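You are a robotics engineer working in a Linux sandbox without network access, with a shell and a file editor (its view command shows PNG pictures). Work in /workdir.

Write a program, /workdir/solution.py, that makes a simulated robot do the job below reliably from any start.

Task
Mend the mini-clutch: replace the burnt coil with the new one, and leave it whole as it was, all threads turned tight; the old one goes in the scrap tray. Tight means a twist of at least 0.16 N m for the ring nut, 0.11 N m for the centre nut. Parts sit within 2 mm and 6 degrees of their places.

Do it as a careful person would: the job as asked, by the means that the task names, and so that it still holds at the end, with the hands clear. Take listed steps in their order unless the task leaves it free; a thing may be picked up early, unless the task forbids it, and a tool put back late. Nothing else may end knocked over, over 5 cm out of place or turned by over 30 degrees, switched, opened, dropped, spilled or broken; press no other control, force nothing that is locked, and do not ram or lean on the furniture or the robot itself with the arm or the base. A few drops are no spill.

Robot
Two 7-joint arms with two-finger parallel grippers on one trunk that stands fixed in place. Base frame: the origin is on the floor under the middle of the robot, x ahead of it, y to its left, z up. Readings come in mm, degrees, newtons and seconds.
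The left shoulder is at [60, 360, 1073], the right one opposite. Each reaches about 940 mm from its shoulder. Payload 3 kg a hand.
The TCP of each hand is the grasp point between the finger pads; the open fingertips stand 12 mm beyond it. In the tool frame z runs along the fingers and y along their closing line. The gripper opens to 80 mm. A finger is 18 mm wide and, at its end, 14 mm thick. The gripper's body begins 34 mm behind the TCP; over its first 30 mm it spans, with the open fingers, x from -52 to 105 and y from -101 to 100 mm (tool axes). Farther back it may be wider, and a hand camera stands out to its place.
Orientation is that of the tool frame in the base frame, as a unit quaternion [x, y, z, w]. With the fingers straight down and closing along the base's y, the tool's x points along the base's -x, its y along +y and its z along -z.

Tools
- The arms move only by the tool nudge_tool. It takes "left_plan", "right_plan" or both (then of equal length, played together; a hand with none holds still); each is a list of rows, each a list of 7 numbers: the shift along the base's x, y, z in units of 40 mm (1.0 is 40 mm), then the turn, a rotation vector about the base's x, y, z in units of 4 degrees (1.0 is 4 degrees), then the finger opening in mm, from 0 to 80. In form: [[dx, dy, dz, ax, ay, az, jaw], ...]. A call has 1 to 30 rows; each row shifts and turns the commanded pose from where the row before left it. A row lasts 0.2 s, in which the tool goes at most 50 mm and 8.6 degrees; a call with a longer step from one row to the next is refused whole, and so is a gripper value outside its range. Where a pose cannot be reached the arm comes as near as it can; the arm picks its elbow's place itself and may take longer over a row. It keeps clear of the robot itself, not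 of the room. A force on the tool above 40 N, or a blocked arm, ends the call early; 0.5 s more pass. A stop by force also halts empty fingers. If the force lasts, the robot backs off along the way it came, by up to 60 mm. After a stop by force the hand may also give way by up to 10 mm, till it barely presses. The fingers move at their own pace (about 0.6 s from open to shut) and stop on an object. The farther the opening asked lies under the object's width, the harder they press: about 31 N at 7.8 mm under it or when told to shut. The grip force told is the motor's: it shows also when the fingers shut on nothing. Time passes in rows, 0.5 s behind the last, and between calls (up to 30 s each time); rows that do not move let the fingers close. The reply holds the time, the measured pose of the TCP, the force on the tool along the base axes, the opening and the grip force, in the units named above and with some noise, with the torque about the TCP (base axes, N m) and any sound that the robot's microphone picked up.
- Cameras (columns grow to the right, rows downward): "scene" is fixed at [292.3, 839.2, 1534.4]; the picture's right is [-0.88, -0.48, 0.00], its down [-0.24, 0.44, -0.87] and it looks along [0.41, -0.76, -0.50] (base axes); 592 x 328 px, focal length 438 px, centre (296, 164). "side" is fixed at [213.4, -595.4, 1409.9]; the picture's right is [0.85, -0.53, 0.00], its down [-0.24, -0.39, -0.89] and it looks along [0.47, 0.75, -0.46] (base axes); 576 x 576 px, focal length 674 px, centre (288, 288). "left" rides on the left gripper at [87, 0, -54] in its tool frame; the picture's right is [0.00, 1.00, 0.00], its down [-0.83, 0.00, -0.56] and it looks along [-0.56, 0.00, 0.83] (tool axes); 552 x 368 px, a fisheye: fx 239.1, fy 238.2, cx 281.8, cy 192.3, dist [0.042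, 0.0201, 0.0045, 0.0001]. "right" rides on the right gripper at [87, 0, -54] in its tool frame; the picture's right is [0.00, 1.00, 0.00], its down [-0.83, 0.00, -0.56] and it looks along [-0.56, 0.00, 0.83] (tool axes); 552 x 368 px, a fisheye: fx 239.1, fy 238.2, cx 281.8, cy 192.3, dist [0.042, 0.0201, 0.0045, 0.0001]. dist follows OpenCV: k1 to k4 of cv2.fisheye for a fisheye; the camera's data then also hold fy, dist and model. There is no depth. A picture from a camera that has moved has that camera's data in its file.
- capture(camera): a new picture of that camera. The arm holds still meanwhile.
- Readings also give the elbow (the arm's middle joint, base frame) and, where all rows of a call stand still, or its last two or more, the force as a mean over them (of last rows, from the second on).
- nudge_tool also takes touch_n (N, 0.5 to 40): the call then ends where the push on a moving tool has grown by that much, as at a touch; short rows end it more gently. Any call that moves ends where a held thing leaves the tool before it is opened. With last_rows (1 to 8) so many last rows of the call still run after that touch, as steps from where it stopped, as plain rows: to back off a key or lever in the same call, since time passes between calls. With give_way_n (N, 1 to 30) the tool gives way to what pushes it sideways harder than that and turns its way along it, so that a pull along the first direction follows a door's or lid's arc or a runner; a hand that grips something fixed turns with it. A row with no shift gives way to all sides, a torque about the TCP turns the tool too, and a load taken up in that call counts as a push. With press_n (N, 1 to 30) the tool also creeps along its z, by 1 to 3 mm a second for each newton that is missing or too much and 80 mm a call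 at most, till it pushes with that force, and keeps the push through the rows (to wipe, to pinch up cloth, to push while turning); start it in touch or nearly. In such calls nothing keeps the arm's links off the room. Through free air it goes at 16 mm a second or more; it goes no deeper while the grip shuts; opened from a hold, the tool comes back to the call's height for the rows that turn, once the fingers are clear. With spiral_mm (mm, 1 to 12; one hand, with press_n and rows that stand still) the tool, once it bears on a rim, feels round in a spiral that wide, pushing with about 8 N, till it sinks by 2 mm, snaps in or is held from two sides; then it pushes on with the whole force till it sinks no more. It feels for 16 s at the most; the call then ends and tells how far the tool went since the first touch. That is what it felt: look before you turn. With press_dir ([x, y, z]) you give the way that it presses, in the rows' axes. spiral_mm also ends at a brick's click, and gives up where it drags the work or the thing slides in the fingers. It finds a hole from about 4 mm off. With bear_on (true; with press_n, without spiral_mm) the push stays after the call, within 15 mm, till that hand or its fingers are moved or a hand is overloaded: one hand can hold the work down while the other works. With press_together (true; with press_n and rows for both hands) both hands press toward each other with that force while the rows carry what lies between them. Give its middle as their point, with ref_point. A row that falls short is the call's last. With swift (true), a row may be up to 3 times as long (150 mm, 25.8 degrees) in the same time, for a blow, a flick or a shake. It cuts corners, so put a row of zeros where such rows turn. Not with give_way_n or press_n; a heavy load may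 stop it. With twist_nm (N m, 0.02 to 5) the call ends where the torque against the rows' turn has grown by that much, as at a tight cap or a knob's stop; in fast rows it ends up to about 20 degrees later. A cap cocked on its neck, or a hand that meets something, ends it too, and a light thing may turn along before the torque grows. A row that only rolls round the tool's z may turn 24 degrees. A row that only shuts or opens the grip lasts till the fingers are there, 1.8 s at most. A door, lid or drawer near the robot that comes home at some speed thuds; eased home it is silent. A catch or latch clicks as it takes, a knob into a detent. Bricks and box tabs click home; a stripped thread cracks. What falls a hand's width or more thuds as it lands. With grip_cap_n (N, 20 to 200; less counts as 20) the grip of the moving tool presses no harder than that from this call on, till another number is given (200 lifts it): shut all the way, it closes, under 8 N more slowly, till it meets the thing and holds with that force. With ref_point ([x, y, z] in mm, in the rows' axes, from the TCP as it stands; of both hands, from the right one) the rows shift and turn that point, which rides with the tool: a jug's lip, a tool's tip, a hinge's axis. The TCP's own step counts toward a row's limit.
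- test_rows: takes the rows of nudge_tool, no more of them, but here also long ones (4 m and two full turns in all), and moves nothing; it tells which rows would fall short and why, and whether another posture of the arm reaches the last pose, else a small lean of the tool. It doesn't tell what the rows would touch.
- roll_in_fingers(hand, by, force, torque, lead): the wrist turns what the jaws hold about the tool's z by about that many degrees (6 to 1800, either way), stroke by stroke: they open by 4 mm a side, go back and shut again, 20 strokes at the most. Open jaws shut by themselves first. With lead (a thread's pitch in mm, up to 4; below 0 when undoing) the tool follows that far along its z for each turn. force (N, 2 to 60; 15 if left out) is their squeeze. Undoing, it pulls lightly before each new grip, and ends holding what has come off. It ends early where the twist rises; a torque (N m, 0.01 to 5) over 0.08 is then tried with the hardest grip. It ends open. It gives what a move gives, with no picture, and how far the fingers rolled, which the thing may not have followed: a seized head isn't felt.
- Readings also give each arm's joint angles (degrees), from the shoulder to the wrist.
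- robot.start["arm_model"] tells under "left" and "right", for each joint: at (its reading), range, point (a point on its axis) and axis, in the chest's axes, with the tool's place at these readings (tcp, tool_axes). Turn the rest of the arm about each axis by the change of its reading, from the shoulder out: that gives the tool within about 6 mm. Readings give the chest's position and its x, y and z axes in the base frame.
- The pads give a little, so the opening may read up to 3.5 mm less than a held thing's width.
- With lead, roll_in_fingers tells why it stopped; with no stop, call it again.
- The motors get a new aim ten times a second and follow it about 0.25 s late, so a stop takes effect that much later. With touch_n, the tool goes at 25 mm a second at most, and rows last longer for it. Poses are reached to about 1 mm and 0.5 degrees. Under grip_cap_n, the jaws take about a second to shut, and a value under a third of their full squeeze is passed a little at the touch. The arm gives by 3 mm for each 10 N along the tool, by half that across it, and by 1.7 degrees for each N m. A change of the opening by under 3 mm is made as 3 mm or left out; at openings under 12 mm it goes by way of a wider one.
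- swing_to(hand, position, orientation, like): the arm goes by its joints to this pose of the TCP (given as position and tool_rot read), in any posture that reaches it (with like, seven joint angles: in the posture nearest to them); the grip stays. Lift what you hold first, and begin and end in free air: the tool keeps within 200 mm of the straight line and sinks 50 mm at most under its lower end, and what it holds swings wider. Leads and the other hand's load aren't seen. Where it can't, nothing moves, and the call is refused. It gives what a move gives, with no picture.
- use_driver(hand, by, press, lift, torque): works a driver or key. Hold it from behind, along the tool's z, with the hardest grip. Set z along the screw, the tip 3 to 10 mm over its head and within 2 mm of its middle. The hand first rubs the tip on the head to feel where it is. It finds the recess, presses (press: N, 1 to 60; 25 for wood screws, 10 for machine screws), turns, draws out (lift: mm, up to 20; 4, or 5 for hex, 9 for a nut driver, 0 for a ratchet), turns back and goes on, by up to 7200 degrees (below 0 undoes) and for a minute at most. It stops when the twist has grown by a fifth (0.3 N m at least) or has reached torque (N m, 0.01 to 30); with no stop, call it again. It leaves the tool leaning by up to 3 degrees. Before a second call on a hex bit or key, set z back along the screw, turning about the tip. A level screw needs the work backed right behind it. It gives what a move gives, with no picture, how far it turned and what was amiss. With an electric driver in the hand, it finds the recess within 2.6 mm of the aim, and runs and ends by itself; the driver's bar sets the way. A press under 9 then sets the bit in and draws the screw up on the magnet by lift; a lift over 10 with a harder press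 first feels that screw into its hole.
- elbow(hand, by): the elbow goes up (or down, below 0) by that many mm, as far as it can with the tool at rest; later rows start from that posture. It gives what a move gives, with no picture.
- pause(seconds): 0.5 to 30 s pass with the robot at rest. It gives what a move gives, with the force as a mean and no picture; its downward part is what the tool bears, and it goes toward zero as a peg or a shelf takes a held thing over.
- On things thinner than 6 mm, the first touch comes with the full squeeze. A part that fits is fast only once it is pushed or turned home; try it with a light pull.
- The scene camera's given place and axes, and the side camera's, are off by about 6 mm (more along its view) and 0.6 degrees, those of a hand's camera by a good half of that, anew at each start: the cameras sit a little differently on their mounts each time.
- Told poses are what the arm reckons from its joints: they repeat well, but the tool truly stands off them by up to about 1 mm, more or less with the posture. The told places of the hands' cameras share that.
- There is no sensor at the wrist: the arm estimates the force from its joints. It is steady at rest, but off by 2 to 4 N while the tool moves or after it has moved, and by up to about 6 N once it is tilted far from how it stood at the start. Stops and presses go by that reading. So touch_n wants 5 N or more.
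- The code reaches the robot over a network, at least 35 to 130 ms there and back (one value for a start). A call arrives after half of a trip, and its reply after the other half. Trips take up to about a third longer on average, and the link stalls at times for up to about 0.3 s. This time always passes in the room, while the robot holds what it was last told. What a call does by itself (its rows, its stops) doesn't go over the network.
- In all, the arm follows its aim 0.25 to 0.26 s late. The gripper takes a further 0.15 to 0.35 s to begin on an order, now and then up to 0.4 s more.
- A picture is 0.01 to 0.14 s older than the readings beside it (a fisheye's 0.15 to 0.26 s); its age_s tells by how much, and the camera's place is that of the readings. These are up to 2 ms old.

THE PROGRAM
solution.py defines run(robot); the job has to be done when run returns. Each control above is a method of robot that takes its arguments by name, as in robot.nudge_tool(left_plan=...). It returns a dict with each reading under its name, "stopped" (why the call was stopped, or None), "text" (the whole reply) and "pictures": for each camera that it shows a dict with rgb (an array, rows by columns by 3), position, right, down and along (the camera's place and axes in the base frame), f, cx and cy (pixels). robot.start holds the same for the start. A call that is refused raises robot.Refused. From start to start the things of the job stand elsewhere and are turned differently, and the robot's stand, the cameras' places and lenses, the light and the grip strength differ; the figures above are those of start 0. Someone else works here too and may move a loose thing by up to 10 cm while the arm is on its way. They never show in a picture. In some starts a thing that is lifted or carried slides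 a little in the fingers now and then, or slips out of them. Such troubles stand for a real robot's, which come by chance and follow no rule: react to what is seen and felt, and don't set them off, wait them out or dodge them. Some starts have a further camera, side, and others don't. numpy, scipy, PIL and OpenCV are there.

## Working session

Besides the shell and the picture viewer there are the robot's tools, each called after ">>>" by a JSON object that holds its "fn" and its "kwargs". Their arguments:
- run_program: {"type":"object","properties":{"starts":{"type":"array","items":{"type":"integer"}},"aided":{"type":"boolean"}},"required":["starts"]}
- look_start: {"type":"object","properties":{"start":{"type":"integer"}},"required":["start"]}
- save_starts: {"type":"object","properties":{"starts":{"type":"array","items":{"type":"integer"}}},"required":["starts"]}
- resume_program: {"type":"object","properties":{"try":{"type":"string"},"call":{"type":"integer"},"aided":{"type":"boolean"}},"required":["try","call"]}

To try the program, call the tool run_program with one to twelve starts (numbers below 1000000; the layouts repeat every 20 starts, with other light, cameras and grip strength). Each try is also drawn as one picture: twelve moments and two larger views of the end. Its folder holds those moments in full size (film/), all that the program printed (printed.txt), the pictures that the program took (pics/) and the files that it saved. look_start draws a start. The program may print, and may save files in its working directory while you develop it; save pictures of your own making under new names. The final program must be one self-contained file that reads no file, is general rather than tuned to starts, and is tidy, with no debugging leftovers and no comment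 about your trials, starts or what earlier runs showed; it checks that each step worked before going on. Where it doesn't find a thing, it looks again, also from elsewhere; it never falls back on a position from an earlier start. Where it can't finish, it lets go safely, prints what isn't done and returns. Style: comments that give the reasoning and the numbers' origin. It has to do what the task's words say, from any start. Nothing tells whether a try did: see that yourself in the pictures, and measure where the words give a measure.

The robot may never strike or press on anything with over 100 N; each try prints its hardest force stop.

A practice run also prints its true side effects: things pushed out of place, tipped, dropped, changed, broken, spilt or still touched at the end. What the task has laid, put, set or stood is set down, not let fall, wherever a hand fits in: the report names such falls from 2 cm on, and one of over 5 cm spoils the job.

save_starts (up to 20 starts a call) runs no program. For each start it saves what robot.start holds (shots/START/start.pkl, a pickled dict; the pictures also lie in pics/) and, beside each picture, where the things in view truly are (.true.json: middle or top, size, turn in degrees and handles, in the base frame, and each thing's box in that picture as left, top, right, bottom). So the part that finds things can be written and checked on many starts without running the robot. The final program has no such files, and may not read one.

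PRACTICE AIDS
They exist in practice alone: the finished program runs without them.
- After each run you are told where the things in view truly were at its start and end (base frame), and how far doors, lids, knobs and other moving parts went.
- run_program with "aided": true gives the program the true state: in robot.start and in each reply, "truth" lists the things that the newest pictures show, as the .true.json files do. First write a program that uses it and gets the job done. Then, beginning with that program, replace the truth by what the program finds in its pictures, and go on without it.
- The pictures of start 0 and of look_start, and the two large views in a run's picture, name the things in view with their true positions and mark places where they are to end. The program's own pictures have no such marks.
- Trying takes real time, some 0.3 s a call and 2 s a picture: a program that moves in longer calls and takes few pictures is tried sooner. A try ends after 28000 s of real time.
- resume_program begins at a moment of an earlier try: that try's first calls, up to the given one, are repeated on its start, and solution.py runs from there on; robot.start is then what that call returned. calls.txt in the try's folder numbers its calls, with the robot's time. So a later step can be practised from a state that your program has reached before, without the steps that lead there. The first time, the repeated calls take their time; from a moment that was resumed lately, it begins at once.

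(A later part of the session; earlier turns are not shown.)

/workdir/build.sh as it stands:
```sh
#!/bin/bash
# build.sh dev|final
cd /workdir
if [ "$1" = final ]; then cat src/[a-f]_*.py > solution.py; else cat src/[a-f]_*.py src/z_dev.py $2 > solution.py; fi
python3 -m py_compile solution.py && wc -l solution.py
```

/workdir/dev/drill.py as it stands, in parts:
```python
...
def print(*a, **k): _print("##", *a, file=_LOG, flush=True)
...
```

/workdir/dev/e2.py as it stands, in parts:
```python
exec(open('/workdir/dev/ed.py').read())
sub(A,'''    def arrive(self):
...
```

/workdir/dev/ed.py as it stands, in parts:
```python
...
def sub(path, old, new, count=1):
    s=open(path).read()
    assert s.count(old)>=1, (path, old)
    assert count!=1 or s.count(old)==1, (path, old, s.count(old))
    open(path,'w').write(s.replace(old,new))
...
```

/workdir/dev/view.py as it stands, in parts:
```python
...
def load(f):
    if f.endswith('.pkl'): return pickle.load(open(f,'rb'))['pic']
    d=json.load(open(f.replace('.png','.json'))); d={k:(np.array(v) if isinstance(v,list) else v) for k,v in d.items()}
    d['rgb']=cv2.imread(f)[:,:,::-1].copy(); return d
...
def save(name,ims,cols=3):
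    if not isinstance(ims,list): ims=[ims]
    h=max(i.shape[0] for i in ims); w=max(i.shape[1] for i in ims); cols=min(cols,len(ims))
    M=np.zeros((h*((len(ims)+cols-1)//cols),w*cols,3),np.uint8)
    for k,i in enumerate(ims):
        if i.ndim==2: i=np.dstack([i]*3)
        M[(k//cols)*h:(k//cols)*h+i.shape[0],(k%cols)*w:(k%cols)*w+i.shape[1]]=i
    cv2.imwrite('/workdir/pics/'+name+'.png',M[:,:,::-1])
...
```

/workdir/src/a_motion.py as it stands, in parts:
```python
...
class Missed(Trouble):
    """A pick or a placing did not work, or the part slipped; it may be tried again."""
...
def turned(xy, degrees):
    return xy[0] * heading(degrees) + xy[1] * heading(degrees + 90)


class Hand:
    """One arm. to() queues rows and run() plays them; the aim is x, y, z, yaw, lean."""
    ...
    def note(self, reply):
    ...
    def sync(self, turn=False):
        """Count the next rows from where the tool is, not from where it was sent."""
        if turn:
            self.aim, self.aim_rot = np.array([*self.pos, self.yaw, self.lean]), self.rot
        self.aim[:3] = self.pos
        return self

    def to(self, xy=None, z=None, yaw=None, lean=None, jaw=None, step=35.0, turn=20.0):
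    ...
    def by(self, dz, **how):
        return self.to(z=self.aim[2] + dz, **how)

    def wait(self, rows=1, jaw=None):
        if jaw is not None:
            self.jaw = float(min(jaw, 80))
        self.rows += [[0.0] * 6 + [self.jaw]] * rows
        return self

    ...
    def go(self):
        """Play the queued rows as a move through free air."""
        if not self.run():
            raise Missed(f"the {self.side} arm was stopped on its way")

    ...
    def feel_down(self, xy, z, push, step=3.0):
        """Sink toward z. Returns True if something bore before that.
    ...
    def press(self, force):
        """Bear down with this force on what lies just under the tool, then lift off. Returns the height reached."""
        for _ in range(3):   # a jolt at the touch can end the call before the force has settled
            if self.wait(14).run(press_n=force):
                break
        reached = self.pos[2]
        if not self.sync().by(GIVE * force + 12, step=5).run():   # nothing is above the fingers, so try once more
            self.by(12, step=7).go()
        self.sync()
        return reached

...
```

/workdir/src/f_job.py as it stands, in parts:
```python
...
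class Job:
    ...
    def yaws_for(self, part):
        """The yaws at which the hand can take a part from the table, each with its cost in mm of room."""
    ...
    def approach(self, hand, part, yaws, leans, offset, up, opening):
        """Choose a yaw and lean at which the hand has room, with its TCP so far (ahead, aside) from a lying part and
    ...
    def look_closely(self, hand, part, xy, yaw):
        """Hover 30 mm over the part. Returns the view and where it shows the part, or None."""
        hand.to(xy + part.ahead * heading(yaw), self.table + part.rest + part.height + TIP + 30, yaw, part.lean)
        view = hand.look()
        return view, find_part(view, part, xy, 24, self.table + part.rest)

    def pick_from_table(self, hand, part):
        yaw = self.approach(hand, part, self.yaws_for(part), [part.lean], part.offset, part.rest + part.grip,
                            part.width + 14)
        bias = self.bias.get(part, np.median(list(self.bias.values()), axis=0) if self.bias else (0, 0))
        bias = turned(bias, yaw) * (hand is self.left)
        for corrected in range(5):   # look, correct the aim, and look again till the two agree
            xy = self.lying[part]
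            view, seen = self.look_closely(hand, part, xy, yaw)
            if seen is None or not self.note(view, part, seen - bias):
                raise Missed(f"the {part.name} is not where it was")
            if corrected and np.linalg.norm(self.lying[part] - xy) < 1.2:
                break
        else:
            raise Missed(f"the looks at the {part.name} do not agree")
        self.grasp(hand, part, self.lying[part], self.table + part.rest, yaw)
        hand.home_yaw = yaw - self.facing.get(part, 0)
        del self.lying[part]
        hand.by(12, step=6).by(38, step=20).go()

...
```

```bash
cd /workdir && sed -n '196,222p;436,466p;484,494p' runs/070_start157/calls.txt | awk '{printf "%s:%s:%s  ", $1,$2,substr($4,1,3)}'; echo; python3 - <<'E'
from PIL import Image, ImageDraw
d='/workdir/runs/070_start157/pics/'
names=['258_left','260_left','493_left','495_left','497_left','499_left','501_left','504_left','515_left','517_left','539_left','544_left']
W,H=552,368
im=Image.new('RGB',(W*3,H*4))
for i,n in enumerate(names):
    p=Image.open(d+n+'.png').convert('RGB'); ImageDraw.Draw(p).text((5,5),n,fill=(255,255,0)); im.paste(p,((i%3)*W,(i//3)*H))
im.save('/tmp/m157.png')
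E
```

```text
196:392.8:nud  197:396.6:nud  198:398.4:nud  199:402.4:nud  200:406.2:nud  201:408.1:nud  202:412.1:nud  203:416.2:nud  204:418.1:nud  205:422.1:nud  206:423.5:nud  207:426.2:nud  208:428.4:nud  209:429.4:nud  210:430.4:nud  211:431.3:nud  212:432.3:nud  213:437.6:nud  214:438.7:nud  215:439.9:nud  216:440.9:nud  217:441.8:nud  218:441.9:cap  219:445.9:nud  220:446.0:cap  221:448.3:nud  222:450.7:nud  436:857.0:nud  437:861.0:nud  438:867.6:nud  439:870.2:nud  440:871.1:nud  441:871.2:cap  442:872.2:nud  443:872.5:cap  444:873.5:nud  445:873.5:cap  446:874.5:nud  447:874.6:cap  448:875.6:nud  449:875.7:cap  450:877.1:nud  451:879.6:nud  452:879.7:cap  453:884.1:nud  454:890.6:nud  455:892.7:nud  456:896.3:nud  457:897.5:nud  458:901.9:nud  459:908.5:nud  460:911.0:nud  461:912.0:nud  462:912.1:cap  463:913.1:nud  464:913.2:cap  465:914.6:nud  466:915.5:nud  484:949.2:nud  485:949.3:cap  486:953.3:nud  487:959.8:nud  488:962.8:nud  489:963.8:nud  490:963.9:cap  491:964.9:nud  492:964.9:cap  493:966.4:nud  494:967.3:nud  
```

View /tmp/m157.png

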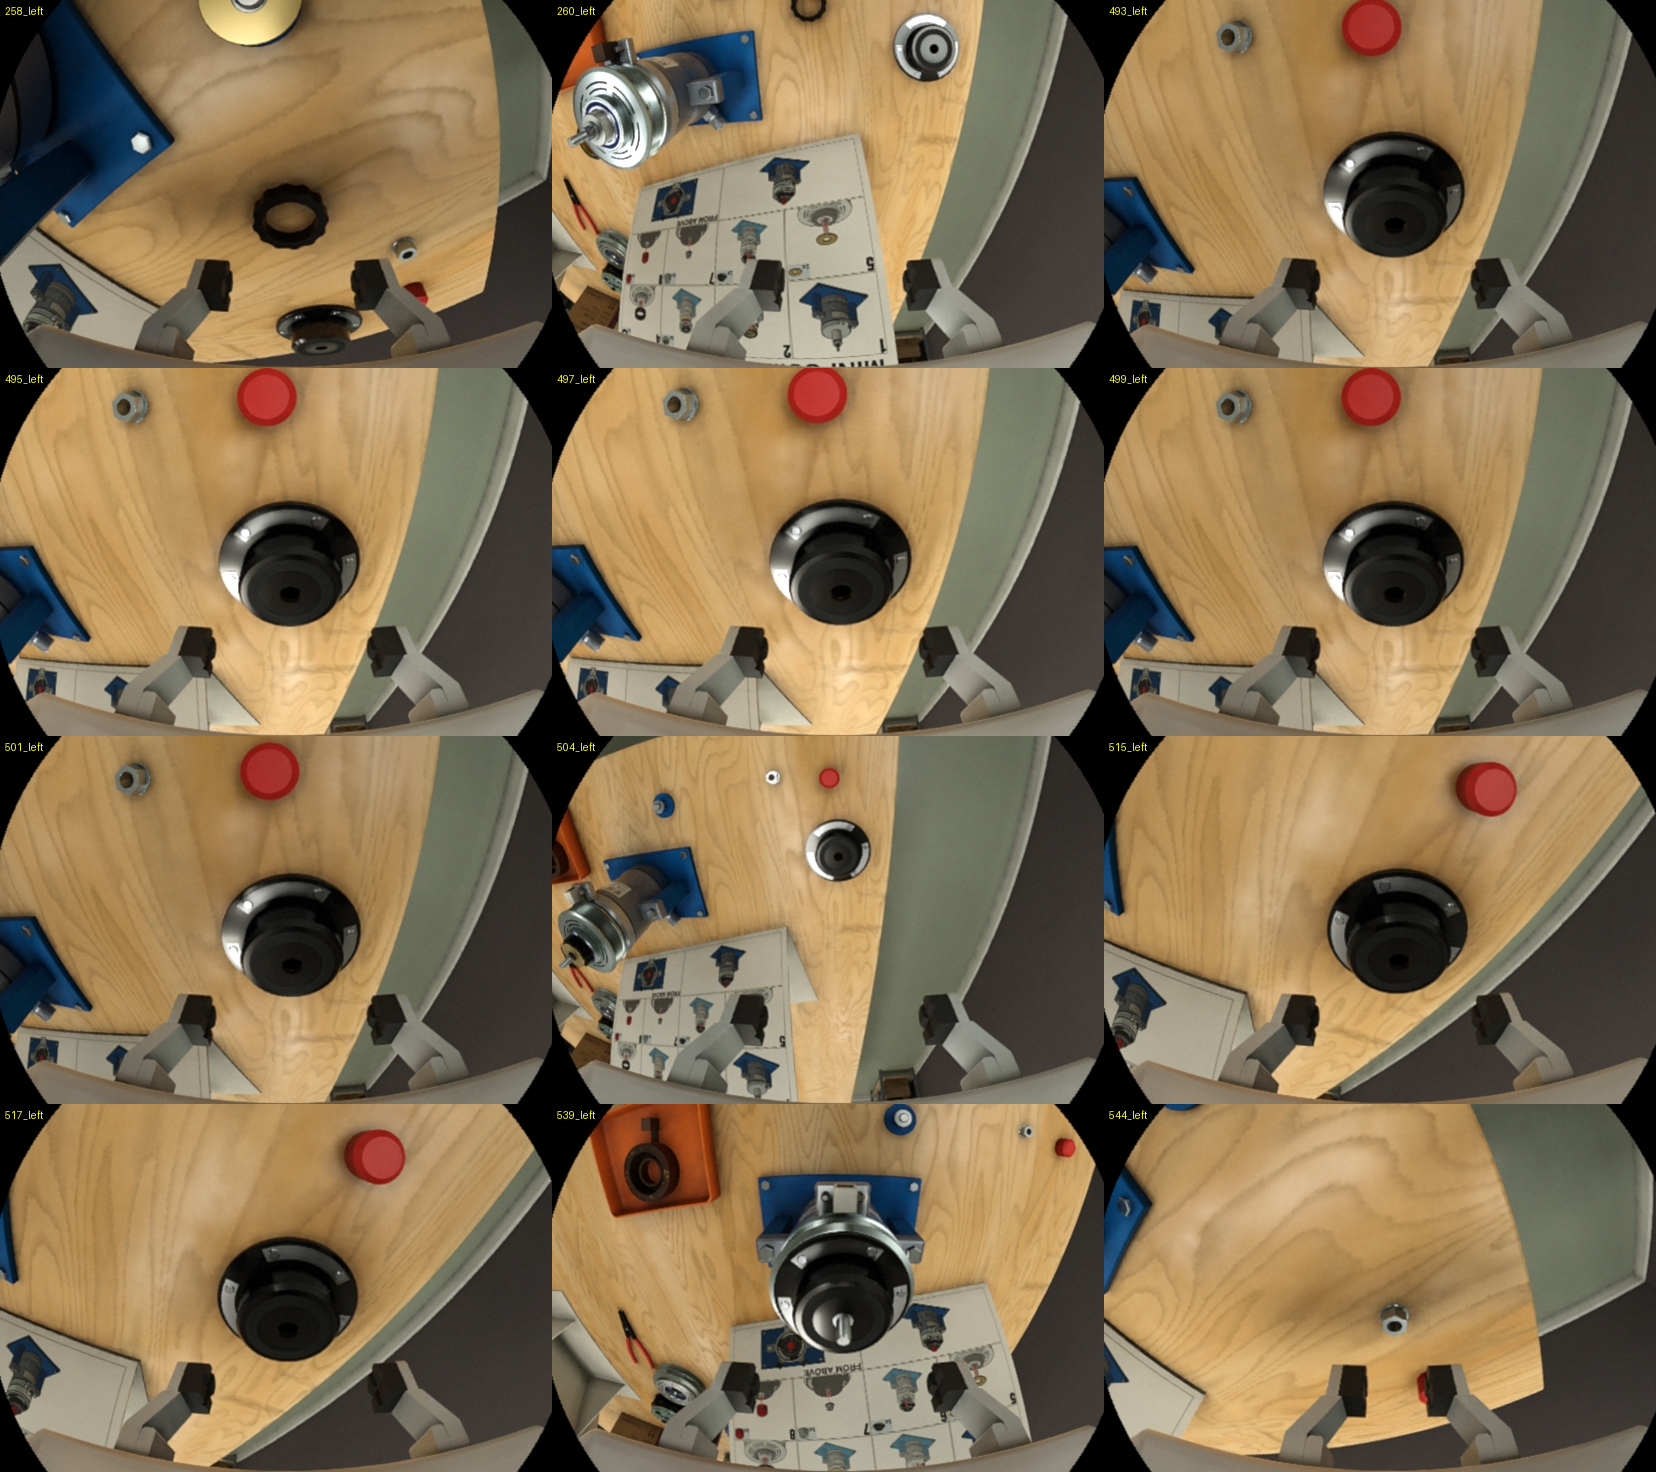

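```bash
cd /workdir && sed -n '306,360p' runs/070_start157/calls.txt | awk '{printf "%s:%s:%s  ", $1,$2,substr($4,1,3)}'; echo; python3 - <<'E'
from PIL import Image, ImageDraw
d='/workdir/runs/070_start157/pics/'
names=['281_left','358_left','361_left','368_left','379_left','381_left']
W,H=552,368
im=Image.new('RGB',(W*3,H*2))
for i,n in enumerate(names):
    p=Image.open(d+n+'.png').convert('RGB'); ImageDraw.Draw(p).text((5,5),n,fill=(255,255,0)); im.paste(p,((i%3)*W,(i//3)*H))
im.save('/tmp/m157.png')
import json
for n in names:
    j=json.load(open(d+n+'.json')); print(n, j['position'])
E
```

```text
306:594.9:nud  307:595.0:cap  308:598.8:nud  309:601.7:nud  310:608.3:nud  311:610.2:nud  312:611.2:nud  313:611.3:cap  314:612.3:nud  315:612.4:cap  316:613.8:nud  317:614.8:nud  318:616.2:nud  319:617.5:nud  320:618.9:nud  321:621.7:nud  322:621.7:cap  323:624.7:nud  324:631.2:nud  325:633.0:nud  326:636.6:nud  327:637.8:nud  328:641.9:nud  329:648.5:nud  330:650.5:nud  331:651.4:nud  332:651.5:cap  333:652.5:nud  334:652.6:cap  335:654.0:nud  336:655.0:nud  337:656.0:nud  338:657.5:nud  339:659.5:nud  340:661.0:nud  341:663.9:nud  342:664.9:nud  343:665.9:nud  344:666.9:nud  345:667.8:nud  346:668.8:nud  347:674.8:nud  348:677.2:nud  349:679.1:nud  350:680.1:nud  351:681.1:nud  352:683.3:nud  353:686.7:nud  354:688.1:nud  355:693.0:nud  356:699.6:nud  357:702.6:nud  358:703.6:nud  359:703.6:cap  360:704.6:nud  
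281_left [642.2, 288.5, 968.2]
358_left [645.1, 267.1, 969.5]
361_left [630.5, 239.6, 969.3]
368_left [627.0, 261.1, 1155.2]
379_left [637.4, 308.5, 968.9]
381_left [639.4, 304.1, 969.0]
```

View /tmp/m157.png

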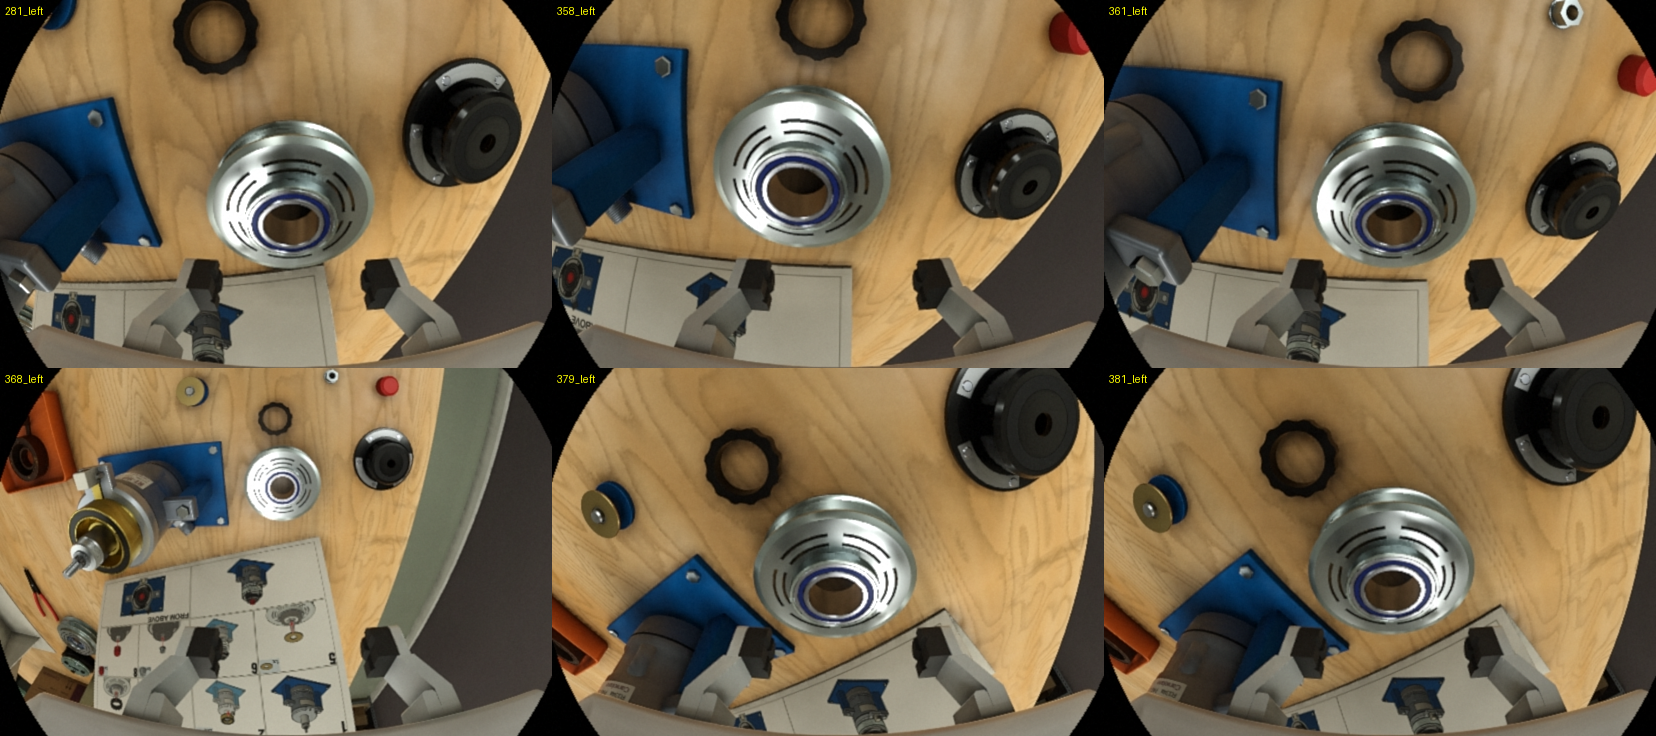

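```bash
cd /workdir && cp solution.py final_070.py && cp -r src src_old7 && ./build.sh dev
```

```text
1518 solution.py
```

>>> {"fn": "run_program", "kwargs": {"starts": [157]}}

```text
start 157: the program ran to its end; ended at 1028 s after 519 calls; force stops 0; side effects: none; picture: runs/071_start157/film.png
truly, at the start (base frame, mm): new coil middle [766.0, -151.0, 852.0], turned -91.0 degrees; six-rib pulley middle [720.0, 90.0, 992.0], turned -90.0 degrees; clutch plate middle [720.0, 90.0, 1013.0], turned -90.0 degrees; dust cap middle [720.0, 90.0, 1036.0], turned -90.0 degrees; burnt coil middle [705.0, 90.0, 982.0], turned -90.0 degrees; scrap top [615.0, -140.0, 844.0], turned -90.0 degrees
truly, at the end (base frame, mm): new coil middle [706.0, 90.0, 982.0], turned -89.0 degrees; six-rib pulley middle [720.0, 90.0, 992.0], turned -90.0 degrees; clutch plate middle [720.0, 90.0, 1013.0], turned -90.0 degrees; dust cap middle [720.0, 90.0, 1036.0], turned -90.0 degrees; burnt coil middle [620.0, -141.0, 856.0], turned -101.0 degrees; scrap top [615.0, -140.0, 844.0], turned -90.0 degrees; scrap tray middle [615.0, -140.0, 855.0], turned -90.0 degrees
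truly, parts that move: spare ring pliers grip turns from 0 (shut) to 9 (open) degrees: -0 at the start, -0 to -0 on the way, -0 at the end
The clutch is whole again with the new coil, and the burnt one is in the tray.
```

```bash
cd /workdir && cat > solution.py <<'E'
def run(robot):
    s = robot.start
    print(s["stopped"], s["left_position"], s["left_force"], s["left_wrist_torque"], s["left_grip_width"])
    robot.capture(camera="scene"); robot.capture(camera="side")
E
```

```text
(no output)
```

>>> {"fn": "resume_program", "kwargs": {"try": "070_start157", "call": 318}}

```text
start 157: the program ran to its end; ended at 616 s after 2 calls; force stops 3, the hardest at 40 N; side effects: none; picture: runs/072_start157/film.png
truly, at the start (base frame, mm): new coil middle [766.0, -151.0, 852.0], turned -91.0 degrees; six-rib pulley middle [720.0, 90.0, 992.0], turned -90.0 degrees; clutch plate middle [720.0, 90.0, 1013.0], turned -90.0 degrees; dust cap middle [720.0, 90.0, 1036.0], turned -90.0 degrees; burnt coil middle [705.0, 90.0, 982.0], turned -90.0 degrees; scrap top [615.0, -140.0, 844.0], turned -90.0 degrees
truly, at the end (base frame, mm): new coil middle [706.0, 90.0, 982.0], turned -91.0 degrees; six-rib pulley middle [717.0, 262.0, 856.0], turned -90.0 degrees; gap shim middle [595.0, 155.0, 857.0], turned -90.0 degrees; clutch plate middle [680.0, 399.0, 853.0], turned -90.0 degrees; ring nut middle [634.0, 253.0, 845.0], turned 126.0 degrees; centre nut middle [580.0, 319.0, 845.0], turned 120.0 degrees; dust cap middle [584.0, 388.0, 849.0], turned -90.0 degrees; burnt coil middle [619.0, -142.0, 856.0], turned -100.0 degrees; scrap top [615.0, -140.0, 844.0], turned -90.0 degrees; leaflet middle [940.0, 135.0, 973.0], turned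 -77.0 degrees; scrap tray middle [615.0, -140.0, 855.0], turned -90.0 degrees
truly, parts that move: spare ring pliers grip turns from 0 (shut) to 9 (open) degrees: -0 at the start, -0 to -0 on the way, -0 at the end
stopped in row 4 (left hand): the force on the tool changed by as much as was asked; the commanded pose now lies on the row's line, as far along as the tool got [715.3, 263.2, 889.8] [-1.2, -0.1, 1.8] [-0.02, -0.1, -0.13] 64.8
```

>>> {"fn": "resume_program", "kwargs": {"try": "070_start157", "call": 320}}

```text
start 157: the program ran to its end; ended at 619 s after 2 calls; force stops 0; side effects: none; picture: runs/073_start157/film.png
truly, at the start (base frame, mm): new coil middle [766.0, -151.0, 852.0], turned -91.0 degrees; six-rib pulley middle [720.0, 90.0, 992.0], turned -90.0 degrees; clutch plate middle [720.0, 90.0, 1013.0], turned -90.0 degrees; dust cap middle [720.0, 90.0, 1036.0], turned -90.0 degrees; burnt coil middle [705.0, 90.0, 982.0], turned -90.0 degrees; scrap top [615.0, -140.0, 844.0], turned -90.0 degrees
truly, at the end (base frame, mm): new coil middle [706.0, 90.0, 982.0], turned -91.0 degrees; six-rib pulley middle [717.0, 262.0, 856.0], turned -90.0 degrees; gap shim middle [595.0, 155.0, 857.0], turned -90.0 degrees; clutch plate middle [680.0, 399.0, 853.0], turned -90.0 degrees; ring nut middle [634.0, 253.0, 845.0], turned 126.0 degrees; centre nut middle [580.0, 319.0, 845.0], turned 120.0 degrees; dust cap middle [584.0, 388.0, 849.0], turned -90.0 degrees; burnt coil middle [619.0, -142.0, 856.0], turned -100.0 degrees; scrap top [615.0, -140.0, 844.0], turned -90.0 degrees; leaflet middle [940.0, 135.0, 973.0], turned -77.0 degrees; scrap tray middle [615.0, -140.0, 855.0], turned -90.0 degrees
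None [716.0, 264.0, 891.9] [-0.4, 1.7, 2.6] [-0.22, -0.15, 0.02] 64.8
```

```bash
cd /workdir && python3 - <<'E'
for run in ('070_start157','071_start157'):
    L=[l.split() for l in open(f'runs/{run}/calls.txt') if l[0].isdigit()]
    t=[float(l[1]) for l in L]
    def show(a,b): print(run, ' '.join(f"{i+1}:{t[i]-t[i-1]:.1f}{'c' if L[i][3]=='capture' else ''}" for i in range(a-1,b)))
    show(35,48); show(126,147); show(249,308)
E
grep -n "press" runs/071_start157/log.txt | cut -c1-200 | head -12; grep -h "40 N\|above 40\|overload" runs/06[789]_start*/log.txt | cut -c1-330 | head
```

```text
070_start157 35:1.7 36:4.4 37:2.3 38:3.3 39:1.6 40:1.8 41:2.2 42:1.8 43:1.2 44:1.8 45:2.2 46:1.6 47:1.1 48:2.2
070_start157 126:0.1c 127:2.9 128:2.6 129:1.0 130:1.0 131:1.0 132:0.9 133:2.0 134:2.0 135:1.9 136:5.5 137:2.0 138:0.9 139:1.0 140:1.0 141:0.9 142:3.9 143:1.4 144:1.2 145:1.3 146:1.0 147:0.1c
070_start157 249:0.1c 250:1.6 251:4.6 252:2.2 253:1.1 254:1.2 255:1.0 256:1.4 257:1.5 258:2.6 259:1.0 260:0.9 261:1.0 262:1.0 263:2.1 264:1.9 265:2.8 266:3.5 267:3.0 268:1.2 269:1.0 270:0.9 271:1.0 272:1.0 273:3.7 274:1.3 275:1.0 276:1.2 277:2.4 278:0.0c 279:2.2 280:6.6 281:2.8 282:1.0 283:0.0c 284:1.1 285:0.0c 286:1.5 287:0.9 288:1.0 289:1.0 290:1.0 291:2.0 292:2.2 293:1.6 294:3.7 295:1.0 296:1.0 297:1.0 298:6.1 299:1.6 300:2.2 301:1.0 302:1.0 303:2.5 304:3.4 305:1.3 306:2.8 307:0.1c 308:3.8
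071_start157 35:1.7 36:4.4 37:2.3 38:3.4 39:1.6 40:1.8 41:2.1 42:1.9 43:1.2 44:1.8 45:2.2 46:1.5 47:1.0 48:2.2
071_start157 126:1.0 127:1.2 128:1.0 129:0.0c 130:3.8 131:0.1c 132:2.8 133:2.6 134:1.1 135:1.0 136:0.9 137:1.0 138:2.0 139:1.9 140:1.9 141:4.7 142:1.2 143:1.0 144:3.9 145:1.2 146:1.2 147:1.2
071_start157 249:2.2 250:3.3 251:1.4 252:1.6 253:2.6 254:0.9 255:2.2 256:2.0 257:2.8 258:3.5 259:3.0 260:1.1 261:1.0 262:1.0 263:1.0 264:1.0 265:3.6 266:1.3 267:1.4 268:1.1 269:1.2 270:2.4 271:0.0c 272:2.3 273:6.6 274:2.7 275:1.0 276:0.1c 277:1.0 278:0.1c 279:1.4 280:1.0 281:1.0 282:0.9 283:1.0 284:2.2 285:1.7 286:1.4 287:4.7 288:1.1 289:1.8 290:0.9 291:6.4 292:1.2 293:1.6 294:2.1 295:1.0 296:0.9 297:2.0 298:3.5 299:1.4 300:2.7 301:0.1c 302:3.8 303:2.9 304:6.6 305:2.0 306:1.0 307:0.0c 308:1.0
44:38 t=69.4 press<top_of clutchplate l n=14 d=[0. 0. 0.] jaw=42 {'press_n': 8} p=[719.6, 89.7, 1038.2] ypr=[ 0.3 -0.1 -0. ] F=[-1.1, -0.6, 7.7] T=0.14 w=42.0 g=0.1  
45:39 t=71.0 press<top_of clutchplate l n=5 d=[ 0.   0.  17.6] jaw=42  p=[719.3, 89.8, 1051.3] ypr=[ 0.2 -0.1 -0.2] F=[-1.2, -2.1, -0.4] T=0.01 w=42.0 g=0.0  
184:154 t=304.0 press<top_of gapshim l n=14 d=[0. 0. 0.] jaw=14 {'press_n': 8} p=[719.4, 90.2, 1033.6] ypr=[ 0.1 -0.   0.1] F=[-1.5, -1.1, 8.4] T=0.14 w=13.9 g=0.1  
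185:155 t=305.6 press<top_of gapshim l n=5 d=[ 0.   0.  17.6] jaw=14  p=[719.2, 90.5, 1046.8] ypr=[ 0.1  0.2 -0.3] F=[0.7, -0.9, -0.4] T=-0.1 w=13.9 g=0.0  
306:250 t=501.4 press<top_of burntcoil r n=14 d=[0. 0. 0.] jaw=54 {'press_n': 8} p=[716.9, 89.4, 1009.0] ypr=[-149.3   32.1    0. ] F=[-4.1, -4.9, 6.5] T=0.42 w=54.0 g=0.0  
307:251 t=502.8 press<top_of burntcoil r n=4 d=[ 0.   0.  17.6] jaw=54  p=[717.6, 89.6, 1020.9] ypr=[-149.5   32.1   -0. ] F=[1.9, -2.6, -1.9] T=0.32 w=54.0 g=0.1  
369:298 t=589.1 press<top_of newcoil r n=14 d=[0. 0. 0.] jaw=54 {'press_n': 8} p=[717.3, 89.6, 1008.9] ypr=[-153.3   32.3    0. ] F=[-3.2, -3.7, 6.3] T=0.16 w=54.0 g=0.0  
370:299 t=590.5 press<top_of newcoil r n=4 d=[ 0.   0.  17.6] jaw=54  p=[718.2, 89.9, 1020.5] ypr=[-153.3   32.1    0.1] F=[0.0, -3.0, -3.7] T=0.42 w=54.0 g=0.1  
411:329 t=644.8 press<top_of pulley l n=14 d=[0. 0. 0.] jaw=36 {'press_n': 8} p=[719.8, 90.8, 1019.8] ypr=[14.9 -0.3 -0. ] F=[-1.8, -1.3, 7.6] T=0.02 w=35.9 g=0.2  
412:330 t=646.5 press<top_of pulley l n=5 d=[ 0.   0.  17.6] jaw=36  p=[719.8, 90.6, 1032.3] ypr=[14.9 -0.1  0.2] F=[-1.3, -1.6, -1.2] T=-0.06 w=35.9 g=0.0  
479:387 t=771.8 press<top_of ringnut l n=14 d=[0. 0. 0.] jaw=33 {'press_n': 8} p=[719.4, 90.0, 1029.2] ypr=[-34.7  -0.1   0. ] F=[-2.1, -0.2, 8.8] T=0.26 w=32.9 g=0.0  
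480:388 t=773.4 press<top_of ringnut l n=5 d=[ 0.   0.  17.6] jaw=33  p=[720.1, 90.0, 1043.3] ypr=[-34.7   0.    0.1] F=[-0.8, -2.3, -0.1] T=0.08 w=32.9 g=0.1  
250 t=498.6 press<top_of burntcoil r n=14 d=[0. 0. 0.] jaw=54 {'press_n': 8} p=[716.6, 88.3, 1009.3] ypr=[-150.3   32.5   -0.1] F=[0.9, 1.6, -0.9] T=0.01 w=53.8 g=0.1 stopped in row 4 (right hand): the force on the tool passed its limit at 40 N (the readings are from after the stop); the commanded pose is now the me ['stops so f
251 t=500.1 press<top_of burntcoil r n=4 d=[ 0.   0.  17.6] jaw=54  p=[716.4, 88.0, 1026.4] ypr=[-150.3   32.5   -0.1] F=[-1.5, 1.1, -2.2] T=-0.21 w=53.8 g=0.1  ['stops so far: 1, the hardest at 40 N']
252 t=501.6 arrive<pick_from_shaft burntcoil r n=5 d=[-2.4 -1.5 76.1] jaw=54  p=[714.6, 86.9, 1103.0] ypr=[-150.2   32.    -0. ] F=[0.9, 1.7, -2.6] T=-0.04 w=53.8 g=0.1  ['stops so far: 1, the hardest at 40 N']
253 t=504.4 settle<grasp burntcoil r n=8 d=[  0.    0.  -87.7] jaw=80  p=[714.0, 87.0, 1015.2] ypr=[-150.2   32.    -0. ] F=[0.3, 2.1, -0.3] T=-0.09 w=80.0 g=0.0  ['stops so far: 1, the hardest at 40 N']
254 t=505.4 settle<grasp burntcoil r n=2 d=[ 0.  -0.5 -1.9] jaw=80  p=[714.1, 86.8, 1013.3] ypr=[-150.2   32.    -0. ] F=[1.5, 2.6, -0.1] T=-0.05 w=80.0 g=0.1  ['stops so far: 1, the hardest at 40 N']
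255 t=506.3 settle<grasp burntcoil r n=2 d=[-0.1 -0.3 -1.5] jaw=80  p=[715.0, 85.8, 1012.2] ypr=[-150.2   32.    -0. ] F=[0.4, 2.9, -0.1] T=-0.06 w=80.0 g=0.0  ['stops so far: 1, the hardest at 40 N']
256 t=507.3 settle<grasp burntcoil r n=2 d=[-1.   0.7  0.1] jaw=80  p=[713.5, 86.7, 1012.0] ypr=[-150.2   32.    -0. ] F=[0.1, 2.2, -0.7] T=-0.03 w=80.0 g=0.0  ['stops so far: 1, the hardest at 40 N']
257 t=508.3 settle<grasp burntcoil r n=2 d=[ 0.5 -0.2 -0.2] jaw=80  p=[713.5, 86.7, 1012.0] ypr=[-150.2   32.    -0. ] F=[0.1, 2.1, -0.8] T=-0.04 w=80.0 g=0.1  ['stops so far: 1, the hardest at 40 N']
258 t=510.4 feel_down<grasp burntcoil r n=8 d=[  0.5  -0.2 -21.3] jaw=80 {'touch_n': 7} p=[714.5, 86.4, 989.8] ypr=[-150.2   32.    -0. ] F=[-1.5, 2.3, -0.6] T=-0.08 w=80.0 g=0.1  ['stops so far: 1, the hardest at 40 N']
259 t=512.3 shut<clasp burntcoil r n=2 d=[-0.5  0.1  0.9] jaw=0 {'grip_cap_n': 200} p=[714.1, 86.9, 991.1] ypr=[-150.2   32.    -0. ] F=[0.1, 3.6, -1.8] T=-0.06 w=72.9 g=36.1  ['stops so far: 1, the hardest at 40 N']
```

```bash
cd /workdir && cat > solution.py <<'E'
def run(robot):
    s = robot.start
    print(s["text"][:900])
E
grep -H "passed its limit" runs/0[4-7]*_start*/log.txt | sed -E 's/runs\///; s/\/log.txt:/ /' | awk '{print $1,$2,$4,$5,$6}' | head -40; for r in 068_start130 069_start140; do grep -B3 -A1 "passed its limit" runs/$r/log.txt | cut -c1-215; done
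```

```text
041_start12 217 shut<clasp centrenut l
041_start12 222 feel_down<lower centrenut l
041_start12 418 press<top_of burntcoil r
041_start3 390 settle<grasp burntcoil r
042_start18 284 drag<trace gapshim l
042_start3 277 _ferry2<set_down gapshim l
043_start11 321 press<top_of pulley l
043_start51 316 press<top_of pulley l
044_start11 4 l n=1 d=[0.
044_start11 stopped row 1 (left
046_start18 54 shut<centre_on l n=2
046_start3 55 shut<centre_on l n=2
046_start3 370 press<top_of burntcoil r
046_start3 430 press<top_of burntcoil r
047_start61 312 look_around<search pulley l
051_start0 362 drag<trace ringnut l
051_start0 524 top_of<pick_from_shaft ringnut l
051_start17 357 feel_down<drag pulley l
051_start18 54 shut<centre_on l n=2
051_start33 237 feel_down<lower ringnut l
052_start108 216 feel_down<lower ringnut l
053_start103 159 settle<grasp dustcap l
053_start103 188 settle<grasp dustcap l
053_start103 1300 settle<grasp ringnut l
053_start103 1572 settle<grasp pulley l
053_start103 1731 shut<clasp pulley l
053_start103 1808 shut<clasp pulley l
053_start103 1858 shut<clasp pulley l
053_start103 1878 settle<grasp burntcoil r
053_start103 1898 settle<grasp burntcoil r
053_start103 1919 settle<grasp burntcoil r
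053_start103 1940 settle<grasp burntcoil r
053_start103 1961 settle<grasp burntcoil r
053_start103 1983 settle<grasp burntcoil r
053_start103 2005 settle<grasp burntcoil r
053_start103 2026 settle<grasp burntcoil r
053_start103 2048 settle<grasp burntcoil r
053_start103 2070 settle<grasp burntcoil r
053_start103 2092 settle<grasp burntcoil r
053_start103 2113 settle<grasp burntcoil r
247 t=490.8 arrive<top_of burntcoil r n=3 d=[-0.2 -0.3  0. ] jaw=54  p=[713.5, 87.5, 1074.5] ypr=[-150.3   32.2   -0. ] F=[-0.3, 2.1, -0.3] T=-0.19 w=53.8 g=0.1  
248 t=495.3 feel_down<top_of burntcoil r n=20 d=[  0.    0.  -58.3] jaw=54 {'touch_n': 6} p=[713.1, 87.0, 1016.7] ypr=[-150.3   32.2    0.1] F=[2.0, 2.6, -1.4] T=-0.12 w=53.8 g=0.0  
249 t=497.4 top_of<find_coil burntcoil r n=9 d=[  0.   0. -17.] jaw=54 {'touch_n': 6} p=[713.5, 86.7, 1009.1] ypr=[-150.3   32.2   -0. ] F=[0.1, 1.5, -1.9] T=-0.08 w=53.8 g=0.0 TOUCH 
250 t=498.6 press<top_of burntcoil r n=14 d=[0. 0. 0.] jaw=54 {'press_n': 8} p=[716.6, 88.3, 1009.3] ypr=[-150.3   32.5   -0.1] F=[0.9, 1.6, -0.9] T=0.01 w=53.8 g=0.1 stopped in row 4 (right hand): the force on the 
251 t=500.1 press<top_of burntcoil r n=4 d=[ 0.   0.  17.6] jaw=54  p=[716.4, 88.0, 1026.4] ypr=[-150.3   32.5   -0.1] F=[-1.5, 1.1, -2.2] T=-0.21 w=53.8 g=0.1  ['stops so far: 1, the hardest at 40 N']
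51 t=96.0 feel_down<centre_on  l n=8 d=[  0.    0.  -22.8] jaw=35 {'touch_n': 7} p=[594.4, 204.0, 859.4] ypr=[-72.   -0.    0.2] F=[0.1, -0.3, 2.4] T=0.1 w=35.1 g=0.0  
52 t=97.6 shut<centre_on  l n=2 d=[-0.2  0.4 -0.3] jaw=0 {'grip_cap_n': 30} p=[595.3, 204.5, 858.6] ypr=[-71.9  -0.1   0.2] F=[3.3, -0.1, 2.0] T=0.24 w=18.9 g=28.8  
53 t=98.8 centre_on<find_peg  l n=1 d=[0. 0. 0.] jaw=35  p=[594.4, 204.4, 858.6] ypr=[-71.9  -0.1   0.2] F=[0.6, -0.1, 2.2] T=0.02 w=34.8 g=0.1  
54 t=100.5 shut<centre_on  l n=2 d=[0.8 0.3 0.5] jaw=0 {'grip_cap_n': 30} p=[595.3, 204.8, 859.5] ypr=[-71.9  -0.2   0.1] F=[-0.1, 0.1, 2.1] T=-0.01 w=18.9 g=28.7 stopped in row 2 (left hand): the force on the tool 
55 t=101.7 centre_on<find_peg  l n=1 d=[0. 0. 0.] jaw=35  p=[595.3, 204.8, 859.5] ypr=[-71.9  -0.2   0.1] F=[-0.2, 0.2, 2.0] T=-0.03 w=34.8 g=0.1  ['stops so far: 1, the hardest at 40 N']
```

>>> {"fn": "resume_program", "kwargs": {"try": "070_start157", "call": 256}}

```text
start 157: the program ran to its end; ended at 505 s after 0 calls; force stops 3, the hardest at 40 N; side effects: none; picture: runs/074_start157/film.png
truly, at the start (base frame, mm): new coil middle [766.0, -151.0, 852.0], turned -91.0 degrees; six-rib pulley middle [720.0, 90.0, 992.0], turned -90.0 degrees; clutch plate middle [720.0, 90.0, 1013.0], turned -90.0 degrees; dust cap middle [720.0, 90.0, 1036.0], turned -90.0 degrees; burnt coil middle [705.0, 90.0, 982.0], turned -90.0 degrees; scrap top [615.0, -140.0, 844.0], turned -90.0 degrees
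truly, at the end (base frame, mm): new coil middle [766.0, -151.0, 852.0], turned -91.0 degrees; six-rib pulley middle [730.0, 289.0, 856.0], turned -90.0 degrees; gap shim middle [595.0, 155.0, 857.0], turned -90.0 degrees; clutch plate middle [680.0, 399.0, 853.0], turned -90.0 degrees; ring nut middle [634.0, 253.0, 845.0], turned 126.0 degrees; centre nut middle [580.0, 319.0, 845.0], turned 120.0 degrees; dust cap middle [584.0, 388.0, 849.0], turned -90.0 degrees; burnt coil middle [706.0, 90.0, 982.0], turned -90.0 degrees; scrap top [615.0, -140.0, 844.0], turned -90.0 degrees; leaflet middle [940.0, 135.0, 973.0], turned -77.0 degrees; scrap tray middle [615.0, -140.0, 855.0], turned -90.0 degrees
truly, parts that move: spare ring pliers grip turns from 0 (shut) to 9 (open) degrees: -0 at the start, -0 to -0 on the way, -0 at the end
time: 505.4
left_position: [559.6, 450.2, 1130.6]
left_tool_rot: [0.004, 1.0, 0.001, -0.003]
left_force: [0.0, 0.2, 0.4]
left_wrist_torque: [-0.01, -0.17, 0.17]
left_grip_width: 64.8
left_grasp_force: 0.0
left_joint angles: [15.9, -9.8, -24.5, 119.8, -4.5, 69.5, -7.1]
left_elbow: [89.0, 386.9, 1397.1]
right_position: [720.6, 90.8, 1025.8]
right_tool_rot: [0.927, 0.251, 0.269, -0.073]
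right_force: [2.0, -2.8, -3.2]
right_wrist_torque: [0.4, 0.02, 0.39]
right_grip_width: 54.0
right_grasp_force: 0.0
right_joint angles: [17.1, 36.2, 20.9, 86.8, -26.9, 28.3, -159.2]
right_elbow: [288.9, -259.2, 1282.1]
right joints allow a turn about the tool's z of: [320.0, -60.0]
chest position: [0.2, 0.0, 1073.0]
chest axes: [[1.0, 0.0, -0.0001], [0.0, 1.0, 0.0], [0.0001, 0.0, 1.0]]
stops so far: 3, the hardest at 40 N
```

```bash
cd /workdir && cp final_070.py solution.py && wc -l solution.py && cat > /tmp/presstest.py <<'E'


def run(robot):
    hand = Hand(robot, "right")
    hand.jaw = 54.0
    hand.aim[3], hand.aim[4] = hand.yaw, hand.lean
    xy, yaw = hand.pos[:2].copy(), hand.yaw
    print("start", hand.pos, hand.reply["right_force"])
    for k in range(16):
        vertical = k < 10
        ok = hand.wait(14).run(press_n=8, **({"press_dir": [0, 0, -1]} if vertical else {}))
        print("vertical" if vertical else "along", ok, np.round(hand.pos[:2] - xy, 1), hand.pos[2], hand.reply["right_force"])
        hand.sync().by(17.6, step=5).run()
        hand.sync().to(xy + np.array([(k % 3 - 1) * 0.7, (k // 3 % 3 - 1) * 0.7]), yaw=yaw, lean=32).wait().go()
        hand.feel_down(hand.aim[:2], 1017, 6)
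        hand.to(z=1000, step=2).run(touch_n=6)
E
cat src/[a-f]_*.py /tmp/presstest.py > solution.py
```

```text
1430 solution.py
```

>>> {"fn": "resume_program", "kwargs": {"try": "070_start157", "call": 252}}

```text
start 157: the program ran to its end; ended at 640 s after 80 calls; force stops 1, the hardest at 40 N; side effects: cl burnt coil is still touched; picture: runs/075_start157/film.png
truly, at the start (base frame, mm): new coil middle [766.0, -151.0, 852.0], turned -91.0 degrees; six-rib pulley middle [720.0, 90.0, 992.0], turned -90.0 degrees; clutch plate middle [720.0, 90.0, 1013.0], turned -90.0 degrees; dust cap middle [720.0, 90.0, 1036.0], turned -90.0 degrees; burnt coil middle [705.0, 90.0, 982.0], turned -90.0 degrees; scrap top [615.0, -140.0, 844.0], turned -90.0 degrees
truly, at the end (base frame, mm): new coil middle [766.0, -151.0, 852.0], turned -91.0 degrees; six-rib pulley middle [730.0, 289.0, 856.0], turned -90.0 degrees; gap shim middle [595.0, 155.0, 857.0], turned -90.0 degrees; clutch plate middle [680.0, 399.0, 853.0], turned -90.0 degrees; ring nut middle [634.0, 253.0, 845.0], turned 126.0 degrees; centre nut middle [580.0, 319.0, 845.0], turned 120.0 degrees; dust cap middle [584.0, 388.0, 849.0], turned -90.0 degrees; burnt coil middle [706.0, 90.0, 982.0], turned -90.0 degrees; scrap top [615.0, -140.0, 844.0], turned -90.0 degrees; leaflet middle [940.0, 135.0, 973.0], turned -77.0 degrees; scrap tray middle [615.0, -140.0, 855.0], turned -90.0 degrees
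truly, parts that move: spare ring pliers grip turns from 0 (shut) to 9 (open) degrees: -0 at the start, -0 to -0 on the way, -0 at the end
start [ 714.8   87.6 1008.8] [0.0, -2.7, -1.2]
vertical True [0.2 0. ] 1008.8 [-0.8, -3.8, 8.3]
vertical True [-0.9 -0.2] 1008.9 [0.7, -4.1, 7.9]
vertical True [ 0.7 -0.8] 1009.0 [-0.6, -3.5, 8.2]
vertical True [ 1.1 -1.3] 1008.8 [2.1, -3.5, 8.6]
vertical True [-1.2 -0.1] 1009.0 [-0.7, -4.4, 8.4]
vertical True [0.6 0.7] 1008.9 [-0.6, -3.8, 7.5]
vertical True [0.4 0.7] 1008.9 [2.9, -3.8, 8.9]
vertical True [-0.9  0.7] 1008.9 [0.6, -3.9, 8.5]
vertical True [0.4 0.4] 1008.8 [-2.0, -1.0, 8.6]
vertical True [1.4 0.8] 1008.9 [1.0, -1.7, 6.9]
along True [1.3 1.1] 1009.0 [-2.3, -4.4, 6.9]
along True [2.  1.3] 1009.0 [-1.0, -3.2, 5.9]
along True [2.7 1.3] 1009.0 [-0.2, -2.1, 7.1]
along False [1.7 1.5] 1008.8 [1.0, -2.2, 0.4]
along True [2.7 1.3] 1009.0 [-1.3, -5.5, 6.9]
along True [3.1 1.8] 1009.0 [-0.2, -4.4, 7.1]
```

```bash
cd /workdir && cp final_070.py solution.py && wc -l solution.py
```

```text
1430 solution.py
```

```bash
cd /workdir && cat dev/ed.py | head -20 && python3 - <<'E'
exec(open('dev/ed.py').read())
sub(A, '''        for _ in range(3):   # a jolt at the touch can end the call before the force has settled
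            if self.wait(14).run(press_n=force):
''', '''        for _ in range(3):   # a jolt at the touch can end the call before the force has settled
            if self.wait(14).run(press_n=force, press_dir=[0, 0, -1]):   # along leaning fingers, the tips would skid
''')
sub(F, '''        yaw = self.approach(hand, part, self.yaws_for(part), [part.lean], part.offset, part.rest + part.grip,
                            part.width + 14)
        bias = self.bias.get(part, np.median(list(self.bias.values()), axis=0) if self.bias else (0, 0))
        bias = turned(bias, yaw) * (hand is self.left)
        for corrected in range(5):   # look, correct the aim, and look again till the two agree
            xy = self.lying[part]
            view, seen = self.look_closely(hand, part, xy, yaw)
            if seen is None or not self.note(view, part, seen - bias):
                raise Missed(f"the {part.name} is not where it was")
            if corrected and np.linalg.norm(self.lying[part] - xy) < 1.2:
                break
''', '''        bias = self.bias.get(part, np.median(list(self.bias.values()), axis=0) if self.bias else (0, 0))
        planned = None
        for _ in range(6):   # look, correct the aim, and look again till the two agree
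            xy = self.lying[part]
            afresh = planned is None or np.linalg.norm(xy - planned) > 10   # moved so far, it may lie too near a thing
            if afresh:
                planned, yaw = xy, self.approach(hand, part, self.yaws_for(part), [part.lean], part.offset,
                                                 part.rest + part.grip, part.width + 14)
            view, seen = self.look_closely(hand, part, xy, yaw)
            if seen is None or not self.note(view, part, seen - turned(bias, yaw) * (hand is self.left)):
                raise Missed(f"the {part.name} is not where it was")
            if not afresh and np.linalg.norm(self.lying[part] - xy) < 1.2:
                break
''')
E
./build.sh final && awk 'length>120' solution.py | wc -l && diff final_070.py solution.py | wc -l && ./build.sh dev
```

```text
A,B,C,D,E,F,Z=[f'/workdir/src/{n}.py' for n in ('a_motion','b_view','c_calib','d_parts','e_scene','f_job','z_dev')]
def sub(path, old, new, count=1):
    s=open(path).read()
    assert s.count(old)>=1, (path, old)
    assert count!=1 or s.count(old)==1, (path, old, s.count(old))
    open(path,'w').write(s.replace(old,new))
def between(path,a,b,new):
    s=open(path).read(); i=s.index(a); j=s.index(b,i)
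    open(path,'w').write(s[:i]+new+s[j:])
1432 solution.py
0
26
1520 solution.py
```

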